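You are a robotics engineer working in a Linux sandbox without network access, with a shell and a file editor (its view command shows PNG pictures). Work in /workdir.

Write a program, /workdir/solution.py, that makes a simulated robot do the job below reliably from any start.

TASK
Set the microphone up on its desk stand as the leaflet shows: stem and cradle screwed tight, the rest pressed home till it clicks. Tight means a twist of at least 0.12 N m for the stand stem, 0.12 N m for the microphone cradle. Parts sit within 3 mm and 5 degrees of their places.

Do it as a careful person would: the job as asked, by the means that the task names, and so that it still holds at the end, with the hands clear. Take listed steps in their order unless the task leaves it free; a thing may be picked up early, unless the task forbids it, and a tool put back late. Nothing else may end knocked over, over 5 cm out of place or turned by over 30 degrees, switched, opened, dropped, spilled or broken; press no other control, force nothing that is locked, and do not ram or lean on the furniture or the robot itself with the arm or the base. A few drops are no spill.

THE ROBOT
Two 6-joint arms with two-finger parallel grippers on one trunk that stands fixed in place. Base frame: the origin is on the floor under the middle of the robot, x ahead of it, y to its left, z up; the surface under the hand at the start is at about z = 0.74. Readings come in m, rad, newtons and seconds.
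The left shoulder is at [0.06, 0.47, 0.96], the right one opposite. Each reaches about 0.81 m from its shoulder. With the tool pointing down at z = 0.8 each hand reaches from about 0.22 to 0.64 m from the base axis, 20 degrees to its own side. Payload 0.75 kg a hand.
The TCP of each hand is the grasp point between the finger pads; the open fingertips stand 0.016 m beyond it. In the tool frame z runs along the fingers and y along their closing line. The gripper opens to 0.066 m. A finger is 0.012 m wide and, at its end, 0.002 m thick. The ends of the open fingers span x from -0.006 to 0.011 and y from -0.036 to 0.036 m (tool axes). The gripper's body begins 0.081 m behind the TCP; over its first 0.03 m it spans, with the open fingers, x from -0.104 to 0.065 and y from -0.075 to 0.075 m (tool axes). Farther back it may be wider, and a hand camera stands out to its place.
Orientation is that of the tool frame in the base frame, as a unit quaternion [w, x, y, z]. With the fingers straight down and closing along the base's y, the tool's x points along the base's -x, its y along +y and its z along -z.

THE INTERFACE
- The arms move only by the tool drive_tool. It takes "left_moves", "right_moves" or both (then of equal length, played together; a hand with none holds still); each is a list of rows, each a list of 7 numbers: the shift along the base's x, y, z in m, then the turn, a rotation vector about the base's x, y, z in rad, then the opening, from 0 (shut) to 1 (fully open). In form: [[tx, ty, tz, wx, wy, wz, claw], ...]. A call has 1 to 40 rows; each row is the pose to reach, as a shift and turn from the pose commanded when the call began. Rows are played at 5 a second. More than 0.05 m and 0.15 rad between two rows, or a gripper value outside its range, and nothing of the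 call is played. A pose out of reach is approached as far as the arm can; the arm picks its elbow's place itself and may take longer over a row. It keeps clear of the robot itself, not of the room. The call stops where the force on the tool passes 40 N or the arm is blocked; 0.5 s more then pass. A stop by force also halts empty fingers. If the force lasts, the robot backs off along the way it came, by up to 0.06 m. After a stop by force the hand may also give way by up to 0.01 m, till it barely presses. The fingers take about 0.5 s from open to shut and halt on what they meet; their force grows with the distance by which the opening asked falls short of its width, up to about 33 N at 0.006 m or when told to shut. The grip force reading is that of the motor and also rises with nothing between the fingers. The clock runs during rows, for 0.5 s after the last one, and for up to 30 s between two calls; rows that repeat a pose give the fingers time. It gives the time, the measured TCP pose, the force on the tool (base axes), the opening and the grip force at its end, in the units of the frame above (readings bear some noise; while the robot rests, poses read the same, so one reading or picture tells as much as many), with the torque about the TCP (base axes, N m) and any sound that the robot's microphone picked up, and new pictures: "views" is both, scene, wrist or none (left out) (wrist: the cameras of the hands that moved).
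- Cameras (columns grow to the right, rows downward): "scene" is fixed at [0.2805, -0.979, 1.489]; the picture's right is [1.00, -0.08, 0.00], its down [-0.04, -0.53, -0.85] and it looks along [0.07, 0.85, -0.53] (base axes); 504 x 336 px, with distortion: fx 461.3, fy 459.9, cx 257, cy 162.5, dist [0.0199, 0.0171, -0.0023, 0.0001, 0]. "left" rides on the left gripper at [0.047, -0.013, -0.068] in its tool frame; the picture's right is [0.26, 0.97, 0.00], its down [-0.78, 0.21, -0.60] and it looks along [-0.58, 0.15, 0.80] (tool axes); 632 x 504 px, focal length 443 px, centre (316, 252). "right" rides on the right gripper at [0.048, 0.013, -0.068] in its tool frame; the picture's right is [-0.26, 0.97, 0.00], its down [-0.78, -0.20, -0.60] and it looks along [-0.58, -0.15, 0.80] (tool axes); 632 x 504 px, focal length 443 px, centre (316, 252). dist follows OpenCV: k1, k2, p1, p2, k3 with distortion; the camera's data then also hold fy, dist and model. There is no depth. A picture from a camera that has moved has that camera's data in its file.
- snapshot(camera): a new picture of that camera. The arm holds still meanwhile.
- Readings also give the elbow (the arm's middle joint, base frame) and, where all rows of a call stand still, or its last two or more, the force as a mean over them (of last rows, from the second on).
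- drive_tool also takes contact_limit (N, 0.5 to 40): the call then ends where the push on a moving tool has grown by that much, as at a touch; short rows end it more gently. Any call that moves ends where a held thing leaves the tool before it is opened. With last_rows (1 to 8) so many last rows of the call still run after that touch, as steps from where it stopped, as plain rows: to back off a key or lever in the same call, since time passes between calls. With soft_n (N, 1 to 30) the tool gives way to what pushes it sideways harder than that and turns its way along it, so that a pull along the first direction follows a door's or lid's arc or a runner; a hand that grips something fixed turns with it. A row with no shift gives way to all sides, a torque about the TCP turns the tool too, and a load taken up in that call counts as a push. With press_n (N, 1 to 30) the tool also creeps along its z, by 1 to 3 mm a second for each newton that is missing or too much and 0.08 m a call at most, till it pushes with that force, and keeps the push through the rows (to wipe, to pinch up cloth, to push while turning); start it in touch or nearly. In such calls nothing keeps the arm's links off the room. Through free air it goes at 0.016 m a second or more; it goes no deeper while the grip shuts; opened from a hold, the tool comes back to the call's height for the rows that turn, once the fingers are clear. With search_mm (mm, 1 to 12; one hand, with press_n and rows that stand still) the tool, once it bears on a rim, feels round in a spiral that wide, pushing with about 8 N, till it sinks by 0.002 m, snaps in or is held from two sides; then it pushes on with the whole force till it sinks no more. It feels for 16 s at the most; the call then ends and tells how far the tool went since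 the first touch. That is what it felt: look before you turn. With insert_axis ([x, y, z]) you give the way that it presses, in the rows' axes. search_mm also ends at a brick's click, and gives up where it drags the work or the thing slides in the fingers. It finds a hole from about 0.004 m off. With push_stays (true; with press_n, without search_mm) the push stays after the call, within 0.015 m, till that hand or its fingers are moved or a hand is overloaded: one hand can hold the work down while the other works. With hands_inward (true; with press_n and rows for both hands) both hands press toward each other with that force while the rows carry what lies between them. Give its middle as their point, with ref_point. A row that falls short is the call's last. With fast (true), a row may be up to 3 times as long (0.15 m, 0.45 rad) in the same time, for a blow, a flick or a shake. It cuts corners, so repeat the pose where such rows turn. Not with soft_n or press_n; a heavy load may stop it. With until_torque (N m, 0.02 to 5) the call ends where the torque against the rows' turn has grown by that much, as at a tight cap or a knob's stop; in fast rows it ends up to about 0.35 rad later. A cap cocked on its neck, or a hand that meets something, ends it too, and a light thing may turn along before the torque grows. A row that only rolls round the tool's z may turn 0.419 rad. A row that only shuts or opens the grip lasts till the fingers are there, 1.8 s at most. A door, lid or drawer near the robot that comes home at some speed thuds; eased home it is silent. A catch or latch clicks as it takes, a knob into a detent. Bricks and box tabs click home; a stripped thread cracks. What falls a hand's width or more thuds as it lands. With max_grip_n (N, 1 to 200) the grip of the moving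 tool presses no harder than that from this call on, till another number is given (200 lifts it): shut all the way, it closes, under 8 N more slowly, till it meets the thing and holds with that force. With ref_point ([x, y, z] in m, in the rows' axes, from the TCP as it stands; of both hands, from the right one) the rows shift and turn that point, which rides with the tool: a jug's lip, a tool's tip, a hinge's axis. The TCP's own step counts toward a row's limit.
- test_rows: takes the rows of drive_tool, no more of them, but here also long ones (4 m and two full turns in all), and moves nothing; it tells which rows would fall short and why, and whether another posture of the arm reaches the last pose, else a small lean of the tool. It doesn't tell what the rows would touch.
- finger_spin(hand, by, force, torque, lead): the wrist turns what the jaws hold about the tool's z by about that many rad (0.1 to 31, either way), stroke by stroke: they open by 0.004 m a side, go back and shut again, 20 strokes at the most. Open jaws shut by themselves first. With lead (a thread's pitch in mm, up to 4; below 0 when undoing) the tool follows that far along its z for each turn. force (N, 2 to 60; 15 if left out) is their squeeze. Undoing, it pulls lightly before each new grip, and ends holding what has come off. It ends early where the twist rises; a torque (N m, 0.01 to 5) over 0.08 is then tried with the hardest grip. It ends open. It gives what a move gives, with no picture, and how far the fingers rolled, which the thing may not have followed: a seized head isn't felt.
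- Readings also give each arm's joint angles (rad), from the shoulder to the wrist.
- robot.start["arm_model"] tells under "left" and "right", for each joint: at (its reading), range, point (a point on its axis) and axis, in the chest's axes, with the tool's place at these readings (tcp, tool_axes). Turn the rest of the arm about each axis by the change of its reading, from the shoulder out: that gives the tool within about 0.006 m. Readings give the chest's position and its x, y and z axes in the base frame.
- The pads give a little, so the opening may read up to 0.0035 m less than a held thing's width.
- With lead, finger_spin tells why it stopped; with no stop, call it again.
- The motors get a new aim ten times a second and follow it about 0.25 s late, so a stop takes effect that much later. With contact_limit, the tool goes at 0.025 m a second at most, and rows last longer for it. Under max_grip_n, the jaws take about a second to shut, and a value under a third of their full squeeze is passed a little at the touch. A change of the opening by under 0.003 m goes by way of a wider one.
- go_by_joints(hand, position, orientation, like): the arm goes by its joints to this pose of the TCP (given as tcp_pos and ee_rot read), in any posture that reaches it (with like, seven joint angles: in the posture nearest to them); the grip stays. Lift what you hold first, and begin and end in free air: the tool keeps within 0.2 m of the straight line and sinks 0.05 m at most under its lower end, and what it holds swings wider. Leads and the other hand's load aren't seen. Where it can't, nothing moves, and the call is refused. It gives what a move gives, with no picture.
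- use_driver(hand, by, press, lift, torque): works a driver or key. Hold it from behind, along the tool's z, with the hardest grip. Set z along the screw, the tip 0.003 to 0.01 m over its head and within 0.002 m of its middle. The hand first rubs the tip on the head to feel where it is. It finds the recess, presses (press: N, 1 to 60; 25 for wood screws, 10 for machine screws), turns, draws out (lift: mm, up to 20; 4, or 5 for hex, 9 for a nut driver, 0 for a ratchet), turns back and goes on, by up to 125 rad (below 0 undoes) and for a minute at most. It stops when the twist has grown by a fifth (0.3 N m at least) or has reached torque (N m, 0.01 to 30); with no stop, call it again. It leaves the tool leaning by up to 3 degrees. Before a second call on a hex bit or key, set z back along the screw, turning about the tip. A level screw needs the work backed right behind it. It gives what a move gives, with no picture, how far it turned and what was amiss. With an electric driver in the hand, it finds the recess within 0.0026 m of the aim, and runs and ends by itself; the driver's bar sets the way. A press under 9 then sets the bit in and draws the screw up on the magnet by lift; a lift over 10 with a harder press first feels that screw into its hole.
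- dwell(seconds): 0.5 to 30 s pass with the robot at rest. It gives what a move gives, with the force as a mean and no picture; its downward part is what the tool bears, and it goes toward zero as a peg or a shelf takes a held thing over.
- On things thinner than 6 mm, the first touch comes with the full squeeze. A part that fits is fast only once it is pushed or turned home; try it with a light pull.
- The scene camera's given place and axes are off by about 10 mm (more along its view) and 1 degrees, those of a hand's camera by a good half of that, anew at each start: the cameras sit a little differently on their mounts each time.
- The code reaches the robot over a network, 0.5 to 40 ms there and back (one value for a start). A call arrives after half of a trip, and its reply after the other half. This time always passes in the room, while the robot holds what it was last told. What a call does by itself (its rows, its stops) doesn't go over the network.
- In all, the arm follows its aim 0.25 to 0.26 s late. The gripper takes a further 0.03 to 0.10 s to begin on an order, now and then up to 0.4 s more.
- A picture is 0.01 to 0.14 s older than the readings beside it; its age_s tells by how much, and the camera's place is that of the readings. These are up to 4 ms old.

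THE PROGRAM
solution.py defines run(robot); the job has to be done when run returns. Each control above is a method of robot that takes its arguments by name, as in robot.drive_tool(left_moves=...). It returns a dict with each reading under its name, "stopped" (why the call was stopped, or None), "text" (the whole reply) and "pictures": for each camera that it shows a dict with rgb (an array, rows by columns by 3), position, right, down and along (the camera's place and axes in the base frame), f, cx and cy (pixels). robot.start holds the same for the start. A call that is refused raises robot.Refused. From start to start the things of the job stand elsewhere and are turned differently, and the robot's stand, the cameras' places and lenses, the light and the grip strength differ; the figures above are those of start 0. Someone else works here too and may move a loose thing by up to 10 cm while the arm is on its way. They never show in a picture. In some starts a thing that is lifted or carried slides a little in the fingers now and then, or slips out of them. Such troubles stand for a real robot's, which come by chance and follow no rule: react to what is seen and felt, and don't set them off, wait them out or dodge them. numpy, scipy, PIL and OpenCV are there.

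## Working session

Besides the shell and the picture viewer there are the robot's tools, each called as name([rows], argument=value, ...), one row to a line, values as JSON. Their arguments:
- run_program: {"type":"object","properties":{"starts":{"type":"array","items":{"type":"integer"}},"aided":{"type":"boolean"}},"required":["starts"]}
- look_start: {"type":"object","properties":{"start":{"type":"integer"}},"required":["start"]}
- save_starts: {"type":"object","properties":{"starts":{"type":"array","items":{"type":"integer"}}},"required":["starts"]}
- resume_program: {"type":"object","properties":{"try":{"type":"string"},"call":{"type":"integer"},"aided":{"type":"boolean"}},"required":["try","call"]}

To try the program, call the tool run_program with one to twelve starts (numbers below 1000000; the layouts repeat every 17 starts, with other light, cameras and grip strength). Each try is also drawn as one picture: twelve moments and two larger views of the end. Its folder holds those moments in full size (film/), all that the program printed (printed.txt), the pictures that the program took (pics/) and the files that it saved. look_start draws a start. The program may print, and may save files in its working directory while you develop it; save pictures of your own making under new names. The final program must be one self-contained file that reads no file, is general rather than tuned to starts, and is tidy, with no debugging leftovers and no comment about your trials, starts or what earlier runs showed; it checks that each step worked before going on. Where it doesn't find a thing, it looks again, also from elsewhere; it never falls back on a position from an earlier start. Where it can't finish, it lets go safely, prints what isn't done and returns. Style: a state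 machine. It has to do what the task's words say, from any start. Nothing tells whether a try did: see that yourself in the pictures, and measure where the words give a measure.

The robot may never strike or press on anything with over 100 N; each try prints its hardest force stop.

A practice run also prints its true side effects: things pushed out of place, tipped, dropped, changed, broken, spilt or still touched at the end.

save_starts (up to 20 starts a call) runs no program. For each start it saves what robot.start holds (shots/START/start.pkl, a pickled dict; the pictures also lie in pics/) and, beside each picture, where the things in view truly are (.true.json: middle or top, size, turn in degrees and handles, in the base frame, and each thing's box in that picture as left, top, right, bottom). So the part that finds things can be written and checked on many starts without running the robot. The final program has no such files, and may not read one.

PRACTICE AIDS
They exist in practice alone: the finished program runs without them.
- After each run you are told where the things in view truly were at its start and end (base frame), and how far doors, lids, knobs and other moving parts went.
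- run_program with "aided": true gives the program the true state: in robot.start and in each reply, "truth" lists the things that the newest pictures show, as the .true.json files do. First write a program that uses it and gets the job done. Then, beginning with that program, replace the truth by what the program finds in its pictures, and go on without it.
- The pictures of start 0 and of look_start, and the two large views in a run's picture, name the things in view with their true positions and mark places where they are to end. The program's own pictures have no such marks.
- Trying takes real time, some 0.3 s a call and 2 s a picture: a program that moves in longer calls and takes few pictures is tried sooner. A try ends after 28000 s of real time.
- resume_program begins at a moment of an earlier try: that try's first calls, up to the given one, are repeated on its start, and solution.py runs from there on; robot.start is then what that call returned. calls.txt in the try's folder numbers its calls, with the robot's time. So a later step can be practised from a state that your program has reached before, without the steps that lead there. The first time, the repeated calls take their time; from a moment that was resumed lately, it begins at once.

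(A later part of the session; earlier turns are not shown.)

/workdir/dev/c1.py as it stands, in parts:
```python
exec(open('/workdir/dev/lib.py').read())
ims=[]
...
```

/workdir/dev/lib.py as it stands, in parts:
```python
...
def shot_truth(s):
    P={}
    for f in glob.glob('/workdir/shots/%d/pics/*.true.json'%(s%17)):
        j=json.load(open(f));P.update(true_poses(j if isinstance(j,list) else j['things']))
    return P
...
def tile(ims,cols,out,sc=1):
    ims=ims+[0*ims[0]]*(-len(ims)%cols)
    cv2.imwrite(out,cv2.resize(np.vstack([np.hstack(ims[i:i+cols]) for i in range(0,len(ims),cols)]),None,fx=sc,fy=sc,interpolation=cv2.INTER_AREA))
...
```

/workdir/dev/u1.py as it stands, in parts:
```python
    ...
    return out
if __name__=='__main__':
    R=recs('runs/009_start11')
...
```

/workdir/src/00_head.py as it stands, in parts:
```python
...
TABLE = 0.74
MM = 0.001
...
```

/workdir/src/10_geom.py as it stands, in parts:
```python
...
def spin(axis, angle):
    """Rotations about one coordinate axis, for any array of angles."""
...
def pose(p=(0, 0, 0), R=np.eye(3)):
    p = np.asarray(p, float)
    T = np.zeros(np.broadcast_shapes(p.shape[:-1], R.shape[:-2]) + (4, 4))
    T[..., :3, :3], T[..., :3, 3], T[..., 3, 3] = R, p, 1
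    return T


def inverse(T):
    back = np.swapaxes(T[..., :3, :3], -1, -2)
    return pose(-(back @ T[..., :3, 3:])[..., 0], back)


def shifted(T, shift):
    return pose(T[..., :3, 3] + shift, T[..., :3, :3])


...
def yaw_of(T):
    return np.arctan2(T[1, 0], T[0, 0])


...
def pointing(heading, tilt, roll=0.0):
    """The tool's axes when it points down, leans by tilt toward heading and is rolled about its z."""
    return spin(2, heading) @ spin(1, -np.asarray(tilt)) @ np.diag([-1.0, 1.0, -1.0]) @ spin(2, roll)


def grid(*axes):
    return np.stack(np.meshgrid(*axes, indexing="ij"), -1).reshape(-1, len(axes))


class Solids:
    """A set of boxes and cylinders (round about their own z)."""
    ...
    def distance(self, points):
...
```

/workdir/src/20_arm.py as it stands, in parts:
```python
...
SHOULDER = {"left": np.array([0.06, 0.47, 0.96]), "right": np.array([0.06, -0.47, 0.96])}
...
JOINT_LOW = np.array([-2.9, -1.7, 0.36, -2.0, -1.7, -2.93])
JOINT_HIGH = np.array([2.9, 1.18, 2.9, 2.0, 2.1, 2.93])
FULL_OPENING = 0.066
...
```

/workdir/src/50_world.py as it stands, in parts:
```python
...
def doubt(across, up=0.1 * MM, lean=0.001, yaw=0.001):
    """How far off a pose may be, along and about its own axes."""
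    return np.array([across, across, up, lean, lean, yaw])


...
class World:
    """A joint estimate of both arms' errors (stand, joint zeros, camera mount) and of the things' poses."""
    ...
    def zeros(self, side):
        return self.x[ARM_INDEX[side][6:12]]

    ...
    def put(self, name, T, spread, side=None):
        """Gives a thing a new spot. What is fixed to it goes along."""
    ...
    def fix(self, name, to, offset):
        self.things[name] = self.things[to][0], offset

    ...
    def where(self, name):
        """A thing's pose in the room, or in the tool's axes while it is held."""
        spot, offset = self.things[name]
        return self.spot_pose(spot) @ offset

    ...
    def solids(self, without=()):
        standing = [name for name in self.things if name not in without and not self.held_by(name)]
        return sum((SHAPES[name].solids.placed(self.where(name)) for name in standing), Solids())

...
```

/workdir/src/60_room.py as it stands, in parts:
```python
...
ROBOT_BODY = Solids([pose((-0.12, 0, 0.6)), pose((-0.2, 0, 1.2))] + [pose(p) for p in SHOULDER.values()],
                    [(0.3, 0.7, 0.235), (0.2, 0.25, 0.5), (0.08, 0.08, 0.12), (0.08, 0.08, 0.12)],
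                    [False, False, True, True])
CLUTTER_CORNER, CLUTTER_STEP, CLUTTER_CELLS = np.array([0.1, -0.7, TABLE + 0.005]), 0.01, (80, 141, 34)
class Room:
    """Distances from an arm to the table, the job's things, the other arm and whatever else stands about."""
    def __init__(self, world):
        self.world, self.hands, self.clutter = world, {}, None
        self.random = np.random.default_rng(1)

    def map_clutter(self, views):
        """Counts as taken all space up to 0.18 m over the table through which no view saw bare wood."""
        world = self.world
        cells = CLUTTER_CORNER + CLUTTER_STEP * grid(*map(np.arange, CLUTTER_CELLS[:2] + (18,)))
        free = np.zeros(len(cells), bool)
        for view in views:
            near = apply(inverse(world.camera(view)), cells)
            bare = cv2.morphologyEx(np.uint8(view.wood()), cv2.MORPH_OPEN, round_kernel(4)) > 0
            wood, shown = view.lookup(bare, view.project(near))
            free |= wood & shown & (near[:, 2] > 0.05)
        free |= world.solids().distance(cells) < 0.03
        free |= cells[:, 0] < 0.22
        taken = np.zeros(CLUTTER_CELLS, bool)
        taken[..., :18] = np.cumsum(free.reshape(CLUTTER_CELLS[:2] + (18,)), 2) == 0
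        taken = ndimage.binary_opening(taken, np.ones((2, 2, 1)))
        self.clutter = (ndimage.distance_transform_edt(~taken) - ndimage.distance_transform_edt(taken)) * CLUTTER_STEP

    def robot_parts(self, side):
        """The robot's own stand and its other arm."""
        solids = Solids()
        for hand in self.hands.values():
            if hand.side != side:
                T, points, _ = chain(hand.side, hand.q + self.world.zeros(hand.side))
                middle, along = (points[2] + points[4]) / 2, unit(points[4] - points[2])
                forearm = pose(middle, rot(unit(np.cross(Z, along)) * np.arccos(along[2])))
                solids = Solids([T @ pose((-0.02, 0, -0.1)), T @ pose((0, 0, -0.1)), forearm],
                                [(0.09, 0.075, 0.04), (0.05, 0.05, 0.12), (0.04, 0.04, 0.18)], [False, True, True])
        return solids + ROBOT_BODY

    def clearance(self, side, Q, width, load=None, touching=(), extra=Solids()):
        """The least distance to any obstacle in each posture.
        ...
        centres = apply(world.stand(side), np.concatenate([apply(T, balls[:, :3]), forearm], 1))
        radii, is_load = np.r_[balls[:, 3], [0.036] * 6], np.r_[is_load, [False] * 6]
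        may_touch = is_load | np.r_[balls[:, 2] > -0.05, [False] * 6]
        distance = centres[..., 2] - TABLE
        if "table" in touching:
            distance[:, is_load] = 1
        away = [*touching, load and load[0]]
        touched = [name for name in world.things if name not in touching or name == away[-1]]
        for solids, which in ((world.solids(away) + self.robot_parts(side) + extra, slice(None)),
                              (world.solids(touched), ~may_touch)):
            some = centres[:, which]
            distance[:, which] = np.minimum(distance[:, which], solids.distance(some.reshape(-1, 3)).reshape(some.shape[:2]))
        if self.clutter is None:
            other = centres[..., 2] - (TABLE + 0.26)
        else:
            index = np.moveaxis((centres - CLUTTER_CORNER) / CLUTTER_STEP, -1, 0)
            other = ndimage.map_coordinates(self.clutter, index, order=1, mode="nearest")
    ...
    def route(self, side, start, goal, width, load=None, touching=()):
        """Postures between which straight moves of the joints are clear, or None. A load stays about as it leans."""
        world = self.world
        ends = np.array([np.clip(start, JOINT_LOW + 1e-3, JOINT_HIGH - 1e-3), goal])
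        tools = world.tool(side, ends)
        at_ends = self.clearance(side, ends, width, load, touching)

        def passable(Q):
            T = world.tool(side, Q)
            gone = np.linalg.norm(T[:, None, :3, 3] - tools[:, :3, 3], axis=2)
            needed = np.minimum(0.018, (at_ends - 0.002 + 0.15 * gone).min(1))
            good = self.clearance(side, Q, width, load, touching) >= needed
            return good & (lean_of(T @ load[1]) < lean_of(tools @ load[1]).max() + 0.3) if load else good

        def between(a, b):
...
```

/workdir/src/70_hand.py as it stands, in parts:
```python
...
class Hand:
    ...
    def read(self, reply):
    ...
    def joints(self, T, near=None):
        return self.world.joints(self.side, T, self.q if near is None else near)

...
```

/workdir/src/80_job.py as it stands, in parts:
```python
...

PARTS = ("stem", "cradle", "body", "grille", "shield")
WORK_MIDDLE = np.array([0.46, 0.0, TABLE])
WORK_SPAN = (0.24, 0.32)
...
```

View /workdir/m1.png

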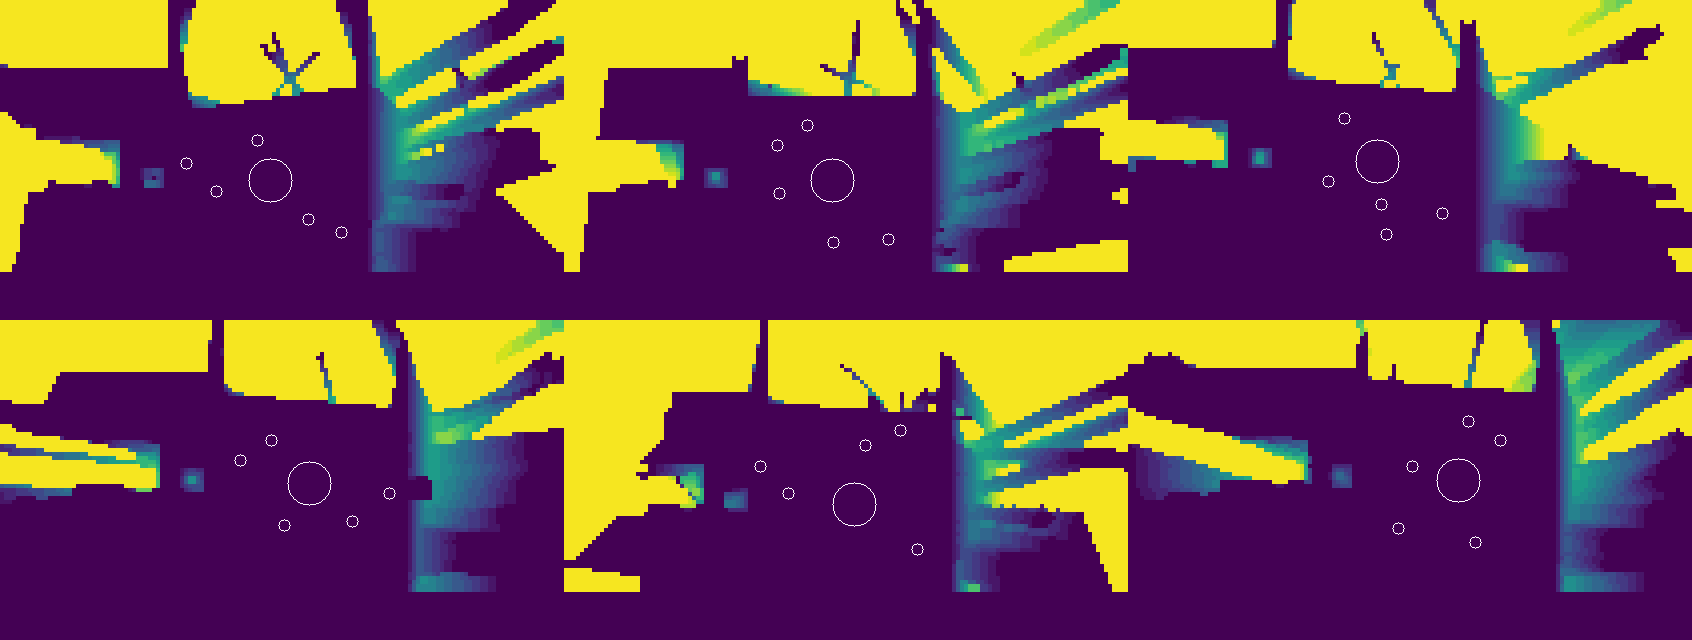

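```bash
cd /workdir && export OMP_NUM_THREADS=1 OPENBLAS_NUM_THREADS=1 && git init -q 2>/dev/null; git add src dev >/dev/null 2>&1; git commit -qm survey 2>/dev/null
mv src/80_job.py src/72_scout.py
python - <<'E'
import re
p='/workdir/src/60_room.py';s=open(p).read()
s=s.replace('''        free |= world.solids().distance(cells) < 0.03
        free |= cells[:, 0] < 0.22
        taken = np.zeros(CLUTTER_CELLS, bool)
        taken[..., :18] = np.cumsum(free.reshape(CLUTTER_CELLS[:2] + (18,)), 2) == 0
        taken = ndimage.binary_opening(taken, np.ones((2, 2, 1)))
        self.clutter = (ndimage.distance_transform_edt(~taken) - ndimage.distance_transform_edt(taken)) * CLUTTER_STEP
''','''        free |= world.solids().distance(cells) < 0.03
        free |= cells[:, 0] < 0.22
        height = (np.cumsum(free.reshape(CLUTTER_CELLS[:2] + (18,)), 2) == 0).sum(2)
        height = ndimage.grey_closing(ndimage.grey_opening(height, 2), 4)
        taken = np.arange(CLUTTER_CELLS[2]) < height[..., None]
        self.clutter = (ndimage.distance_transform_edt(~taken) - ndimage.distance_transform_edt(taken)) * CLUTTER_STEP
''')
s=s.replace('''    def robot_parts(self, side):
        """The robot's own stand and its other arm."""''','''    def other_arm(self, side):''')
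s=s.replace("        return solids + ROBOT_BODY\n","        return solids\n")
s=s.replace("world.solids(away) + self.robot_parts(side) + extra","world.solids(away) + ROBOT_BODY + extra")
s=s.replace('''        at_ends = self.clearance(side, ends, width, load, touching)
''','''        extra = self.other_arm(side) + self.unsure
        at_ends = self.clearance(side, ends, width, load, touching, extra)
''')
s=s.replace("good = self.clearance(side, Q, width, load, touching) >= needed","good = self.clearance(side, Q, width, load, touching, extra) >= needed")
s=s.replace("        self.world, self.hands, self.clutter = world, {}, None\n","        self.world, self.hands, self.clutter, self.unsure = world, {}, None, Solids()\n")
open(p,'w').write(s)
p='/workdir/src/72_scout.py';s=open(p).read()
s=s.replace('PARTS = ("stem", "cradle", "body", "grille", "shield")\n','')
open(p,'w').write(s)
E
cat > src/74_plan.py <<'E'
# ---------------------------------------------------------------- choosing a hand and a grasp

@dataclass(frozen=True)
class Part:
    """A part's place in the base's axes, and how it is gripped.

    Lowered on to its partner, it can meet the rim at entry over its seat, and is past the rim at inside.
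    """
    partner: str
    seat: np.ndarray
    entry: float
    inside: float
    grip: float
    width: float
    tilts: tuple
    turning_grip: tuple = None


PARTS = {
    "stem": Part("base", pose(Z * 0.0204), 0.0095, 0.0064, 0.04, 0.0178, (0, 0.3, 0.6, 0.9, 1.2), (0.011, 0.0283)),
    "cradle": Part("stem", pose(Z * 0.0905), 0.0105, 0.0064, 0.029, 0.0448, (0, 0.3, 0.6, 0.9), (0.028, 0.0448)),
    "body": Part("cradle", pose(Z * 0.111), 0.026, 0.02, 0.062, 0.0298, (0.6, 0.3, 0.9, 1.2)),
    "grille": Part("body", pose(Z * 0.196), 0.034, 0.024, 0.024, 0.036, (0.6, 0.9, 0.3)),
    "shield": Part("base", pose((0.0601, 0, 0.013)), 0.014, 0.009, 0.078, 0.0065, (1.25, 1.4)),
}
SOCKET, SOCKET_WIDTH = np.array([0.0601, 0, 0.028]), 0.0214
PAD = np.array([2.5, 0, 6]) * MM
BACK_OFF, LIFT, HOVER = 0.06, 0.04, 0.016
HEADINGS = np.arange(72) * np.pi / 36
UPRIGHT_REACH = 0.57


def grasps(point, headings, tilt):
    """Tool poses, in a thing's axes, that have a point of it between the pads."""
    return pose(point, pointing(headings, tilt)) @ pose(-PAD)


def opening_for(width):
    return min(FULL_OPENING, width + 0.03)


def backed(tools, distance=BACK_OFF):
    return tools @ pose(-distance * Z)


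def ease(Q):
    """How easy postures are, up to 1: under 0 at a joint's end, at full stretch or with a straight wrist."""
    margin = np.minimum(Q - JOINT_LOW, JOINT_HIGH - Q).min(-1)
    worst = np.min([margin / 0.25 - 0.2, (Q[..., 2] - 0.48) / 0.35, (np.abs(Q[..., 4]) - 0.15) / 0.35], 0)
    return np.nan_to_num(np.minimum(worst, 1), nan=-1)


class Planner:
    """Rates the ways to take hold of things and to bring them to their places."""

    def __init__(self, world, room, hands):
        self.world, self.room, self.hands = world, room, hands

    def rate(self, hand, tools, passed, width, touching, load=None):
        """How good each tool pose is to work at (not at all up to 0), given the poses passed on the way."""
        Q = hand.joints(tools, np.zeros(6))
        score = ease(Q)
        for T in (tools, *passed):
            good = score > 0
            P = hand.joints(T[good], Q[good])
            free = self.room.clearance(hand.side, P, width, load, touching)
            score[good] = np.min([score[good], (free - 0.002) / 0.016, ease(P) + 0.4], 0)
        return np.where(score > 0, score + 0.2 * np.nan_to_num(np.cos(Q[:, 3] / 2) * np.cos(Q[:, 5] / 2)), -9)

    def rate_picks(self, hand, name, holds):
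        tools = self.world.where(name) @ holds
        passed = backed(tools), backed(tools, BACK_OFF / 2), shifted(tools, LIFT * Z)
        return self.rate(hand, tools, passed, opening_for(PARTS[name].width), (name,))

    def rate_places(self, hand, name, hold, turns):
        """Rates seating a part that is held in one way, turned about its axis by each of the turns."""
        part = PARTS[name]
        tools = self.world.where("base") @ part.seat @ pose(R=spin(2, turns)) @ hold
        passed = [shifted(tools, Z * (part.entry + HOVER)), backed(tools), backed(tools, BACK_OFF / 2)]
        score = self.rate(hand, tools, passed, opening_for(part.width), (name,))
        above = shifted(tools, Z * (part.entry + HOVER))
        carried = self.rate(hand, above, [], part.width, (part.partner, "base"), (name, inverse(hold)))
        return np.minimum(score, carried + 0.3)

    def seat_turns(self, name):
        return np.array([0, np.pi]) if name == "shield" else HEADINGS

    def pick(self, name, avoid=()):
        """The best hand and grasp (in the part's axes) with which a part can also be seated, or None."""
        part, options = PARTS[name], []
        for hand in self.hands.values():
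            for rank, tilt in enumerate(part.tilts):
                holds = grasps(Z * part.grip, HEADINGS, tilt)
                picks = self.rate_picks(hand, name, holds)
                if name == "shield":
                    places = np.array([self.rate_places(hand, name, hold, self.seat_turns(name)).max() if good else -9
                                       for hold, good in zip(holds, picks > 0)])
                else:
                    places = self.rate_places(hand, name, holds[0], HEADINGS).max()
                score = np.minimum(picks, places) + 0.2 * (picks + places) - 0.12 * rank
                options += [(score[i], hand, holds[i]) for i in np.flatnonzero(np.minimum(picks, places) > 0)]
        return max(options, key=lambda option: option[0]) if options else None

    def stroke(self, hand, name, T):
        """The widest clear range of rolls for turning a part that stands at T, tool upright: (first, last)."""
        height, width = PARTS[name].turning_grip
        tool = pose(T[:3, 3] + Z * (height + PAD[2]), pointing(0, 0))
        q = hand.joints(tool, np.zeros(6))
        if not ease(np.r_[q[:5], 0]) > 0:
            return None
        Q = np.tile(q, (55, 1))
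        Q[:, 5] = np.linspace(-2.7, 2.7, 55)
        free = self.room.clearance(hand.side, Q, width + 0.016, None, (name, "base", "stem"))
        best = None
        for margin in (0.015, 0.008, 0.004):
            labels, count = ndimage.label(free > margin)
            if count:
                best = Q[labels == np.bincount(labels)[1:].argmax() + 1]
                if len(best) > 14:
                    break
        return best
E
cat > dev/g1.py <<'E'
exec(open('/workdir/dev/lib.py').read())
class FakeHand(Hand):
    def __init__(s,side,w,room):
        s.side,s.world,s.room=side,w,room;room.hands[side]=s;s.width=.066
        s.q=w.joints(side,pose((0.27,0.47*np.sign(SHOULDER[side][1]),TABLE+.37),pointing(0,.1)))
def setup(s):
    w=World();room=Room(w);hands={k:FakeHand(k,w,room) for k in('right','left')}
    P=shot_truth(s)
    for n,T in P.items(): w.put(n,T,doubt(.01))
    b=P['base'][:3,3]
    xy=CLUTTER_CORNER[:2]+.01*grid(np.arange(80),np.arange(141))-b[:2]
    h=np.zeros(len(xy));h[(xy[:,0]>.19)&(xy[:,1]<.21)]=18;h[xy[:,0]>.27]=18;h[(abs(xy[:,0]-.01)<.025)&(abs(xy[:,1]-.29)<.025)]=10
    h[(xy[:,0]>-.02)&(xy[:,1]>.38)]=18;m=(xy[:,1]<-.255)&(xy[:,0]+b[0]>.22);h[m]=np.maximum(h[m],np.minimum(8,(-.255-xy[m,1])*150))
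    taken=np.arange(34)<h.reshape(80,141,1)
    room.clutter=(ndimage.distance_transform_edt(~taken)-ndimage.distance_transform_edt(taken))*.01
    return w,room,hands,Planner(w,room,hands)
if __name__=='__main__':
  for s in range(17):
    w,room,hands,pl=setup(s);t=time.time();out=[]
    for n,part in PARTS.items():
        r=pl.pick(n)
        out.append('%s %s'%(n,r and '%.2f %s t%.1f'%(r[0],r[1].side[0],np.arccos(-r[2][2,2]))))
        w.fix(n,'base',part.seat)
        if part.turning_grip:
            out.append(str([0 if (q:=pl.stroke(h,n,w.where(n))) is None else len(q) for h in hands.values()]))
    print(s,' | '.join(out),'%.1fs'%(time.time()-t))
E
python dev/g1.py
```

```text
0 stem 1.20 l t0.3 | [0, 55] | cradle 1.44 r t0.3 | [0, 54] | body 1.64 l t0.6 | grille 1.03 l t0.9 | shield 0.70 r t1.2 0.9s
1 stem 1.55 l t0.3 | [0, 55] | cradle 1.56 l t0.3 | [0, 37] | body 1.66 l t0.6 | grille 1.28 l t0.6 | shield None 1.0s
2 stem 1.04 l t0.3 | [0, 47] | cradle 1.55 l t0.3 | [0, 54] | body 1.60 l t0.6 | grille 1.33 l t0.6 | shield 0.78 l t1.4 0.8s
3 stem 1.54 r t0.3 | [55, 0] | cradle 1.56 r t0.3 | [24, 0] | body 1.57 r t0.6 | grille 1.12 l t0.9 | shield None 0.8s
4 stem 1.68 r t0.0 | [55, 0] | cradle 1.68 r t0.0 | [55, 0] | body 1.60 r t0.6 | grille 1.28 r t0.6 | shield 0.29 r t1.2 0.9s
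5 stem 1.35 r t0.6 | [55, 0] | cradle 1.36 r t0.6 | [27, 0] | body 1.61 r t0.6 | grille 1.30 r t0.6 | shield 0.97 r t1.2 0.8s
6 stem 1.28 l t0.3 | [55, 0] | cradle 0.72 r t0.6 | [55, 0] | body 1.05 r t0.9 | grille 1.27 r t0.6 | shield 0.46 r t1.2 0.7s
7 stem 1.56 r t0.3 | [35, 0] | cradle 1.21 l t0.6 | [34, 0] | body 1.65 r t0.6 | grille 1.33 l t0.6 | shield 0.25 r t1.4 0.9s
8 stem 1.35 r t0.6 | [0, 49] | cradle 1.56 l t0.3 | [0, 36] | body 1.59 l t0.6 | grille 0.75 r t0.9 | shield None 0.9s
9 stem 1.56 r t0.3 | [30, 0] | cradle 1.68 r t0.0 | [15, 0] | body 1.64 r t0.6 | grille 1.14 r t0.6 | shield 0.63 r t1.2 0.8s
10 stem 0.85 l t0.9 | [54, 0] | cradle 1.55 r t0.3 | [55, 0] | body 1.56 r t0.6 | grille 1.28 l t0.6 | shield 1.08 r t1.2 0.8s
11 stem 1.64 r t0.0 | [55, 0] | cradle 1.14 r t0.9 | [31, 0] | body 1.58 r t0.6 | grille 0.70 l t0.9 | shield 1.04 r t1.2 0.8s
12 stem 1.56 l t0.3 | [0, 45] | cradle 1.18 r t0.6 | [0, 55] | body 0.89 l t0.3 | grille 1.33 r t0.6 | shield 0.53 l t1.2 0.9s
13 stem 1.34 r t0.6 | [0, 55] | cradle 1.44 r t0.3 | [0, 43] | body 1.45 r t0.6 | grille 1.24 l t0.9 | shield None 0.9s
14 stem 1.56 l t0.3 | [0, 55] | cradle 1.56 l t0.3 | [0, 55] | body 1.32 r t0.9 | grille 0.50 l t0.9 | shield 0.77 l t1.4 0.8s
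15 stem 1.32 l t0.6 | [0, 0] | cradle 1.14 r t0.6 | [0, 0] | body 1.56 r t0.6 | grille 1.33 r t0.6 | shield None 0.7s
16 stem 1.31 l t0.6 | [26, 0] | cradle 1.55 r t0.3 | [15, 0] | body 1.38 r t0.6 | grille 1.09 l t0.9 | shield 0.25 l t1.4 0.8s
```

```bash
cd /workdir && export OMP_NUM_THREADS=1 OPENBLAS_NUM_THREADS=1 && cat > dev/g2.py <<'E'
src=open('/workdir/dev/g1.py').read().split("if __name__")[0];exec(src)
def bar(x): return ''.join('.' if v<=0 else str(min(9,int(v*10))) for v in x)
for s in range(17):
    w,room,hands,pl=setup(s)
    for n in list(PARTS)[:4]: w.fix(n,'base',PARTS[n].seat)
    print(s,'yaw',round(np.degrees(yaw_of(w.where('shield')))))
    H=np.radians(np.arange(-120,121,5))
    for h in hands.values():
        a=np.max([pl.rate_picks(h,'shield',grasps(Z*.078,H-yaw_of(w.where('shield')),t)) for t in (1.1,1.25,1.4)],0)
        b=np.max([[pl.rate_places(h,'shield',g,np.zeros(1))[0] for g in grasps(Z*.078,H+np.pi/2,t)] for t in (1.1,1.25,1.4)],0)
        print('  ',h.side[0],bar(a),'|',bar(b))
E
python dev/g2.py
```

```text
0 yaw -58
   r ................................244.............. | ......................146678999999999999999999975
   l .......3999999999999999998754333553.............. | ......................24452......................
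1 yaw -68
   r ................................................. | ......................146678999999999999999999975
   l .........699999999995............................ | ......................24452......................
2 yaw -48
   r ................................................. | .......................24678999999999999998642...
   l .....36999999999999999999998655987543............ | ......................2466641....................
3 yaw -68
   r ................................................. | ......................246789999999999999999999975
   l .........346778888876542......................... | .................................................
4 yaw -33
   r .........................245677.................. | ......................246789999999999999999999999
   l ................2223579998631.................... | .................................................
5 yaw -56
   r ......................................45......... | ......................246789999999999999999999999
   l ...........2344544321............................ | .................................................
6 yaw -70
   r ................................2................ | ......................246688999999999999999999998
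   l .............22223699998755897653................ | ......................12.........................
7 yaw -31
   r ...........................34578783.............. | ......................246688999999999999999999998
   l .......146899999999999999999998642............... | ......................12.........................
8 yaw -39
   r ................................................. | ......................146678999999999999999999975
   l ........38999999999983........................... | ......................24452......................
9 yaw -27
   r .......................357873.................... | ......................246789999999999999999999997
   l ...........486569999997641....................... | .................................................
10 yaw -60
   r ...........................244467885............. | ......................246788999999999999999999999
   l .........222247999999999985443332................ | .................................................
11 yaw -7
   r .........................13579995................ | ......................246788999999999999999999999
   l ............244699999999999998641................ | .................................................
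12 yaw -67
   r ................................................. | ......................146678999999999999999999975
   l ............22235999999976544799875.............. | ......................24452......................
13 yaw -22
   r ................................................. | ......................146678999999999999999999975
   l ..............899999999999982.................... | ......................24452......................
14 yaw -43
   r ................................................. | .......................24678999999999999998642...
   l .....1479999999999999999999976559865451.......... | ......................2466641....................
15 yaw -35
   r ................................................. | ......................246789999999999999999999742
   l ................2469999999999876531.............. | .................................................
16 yaw -76
   r ................................................. | ......................246688999999999999999999998
   l 247896....26999999999999997...................... | ......................12.........................
```

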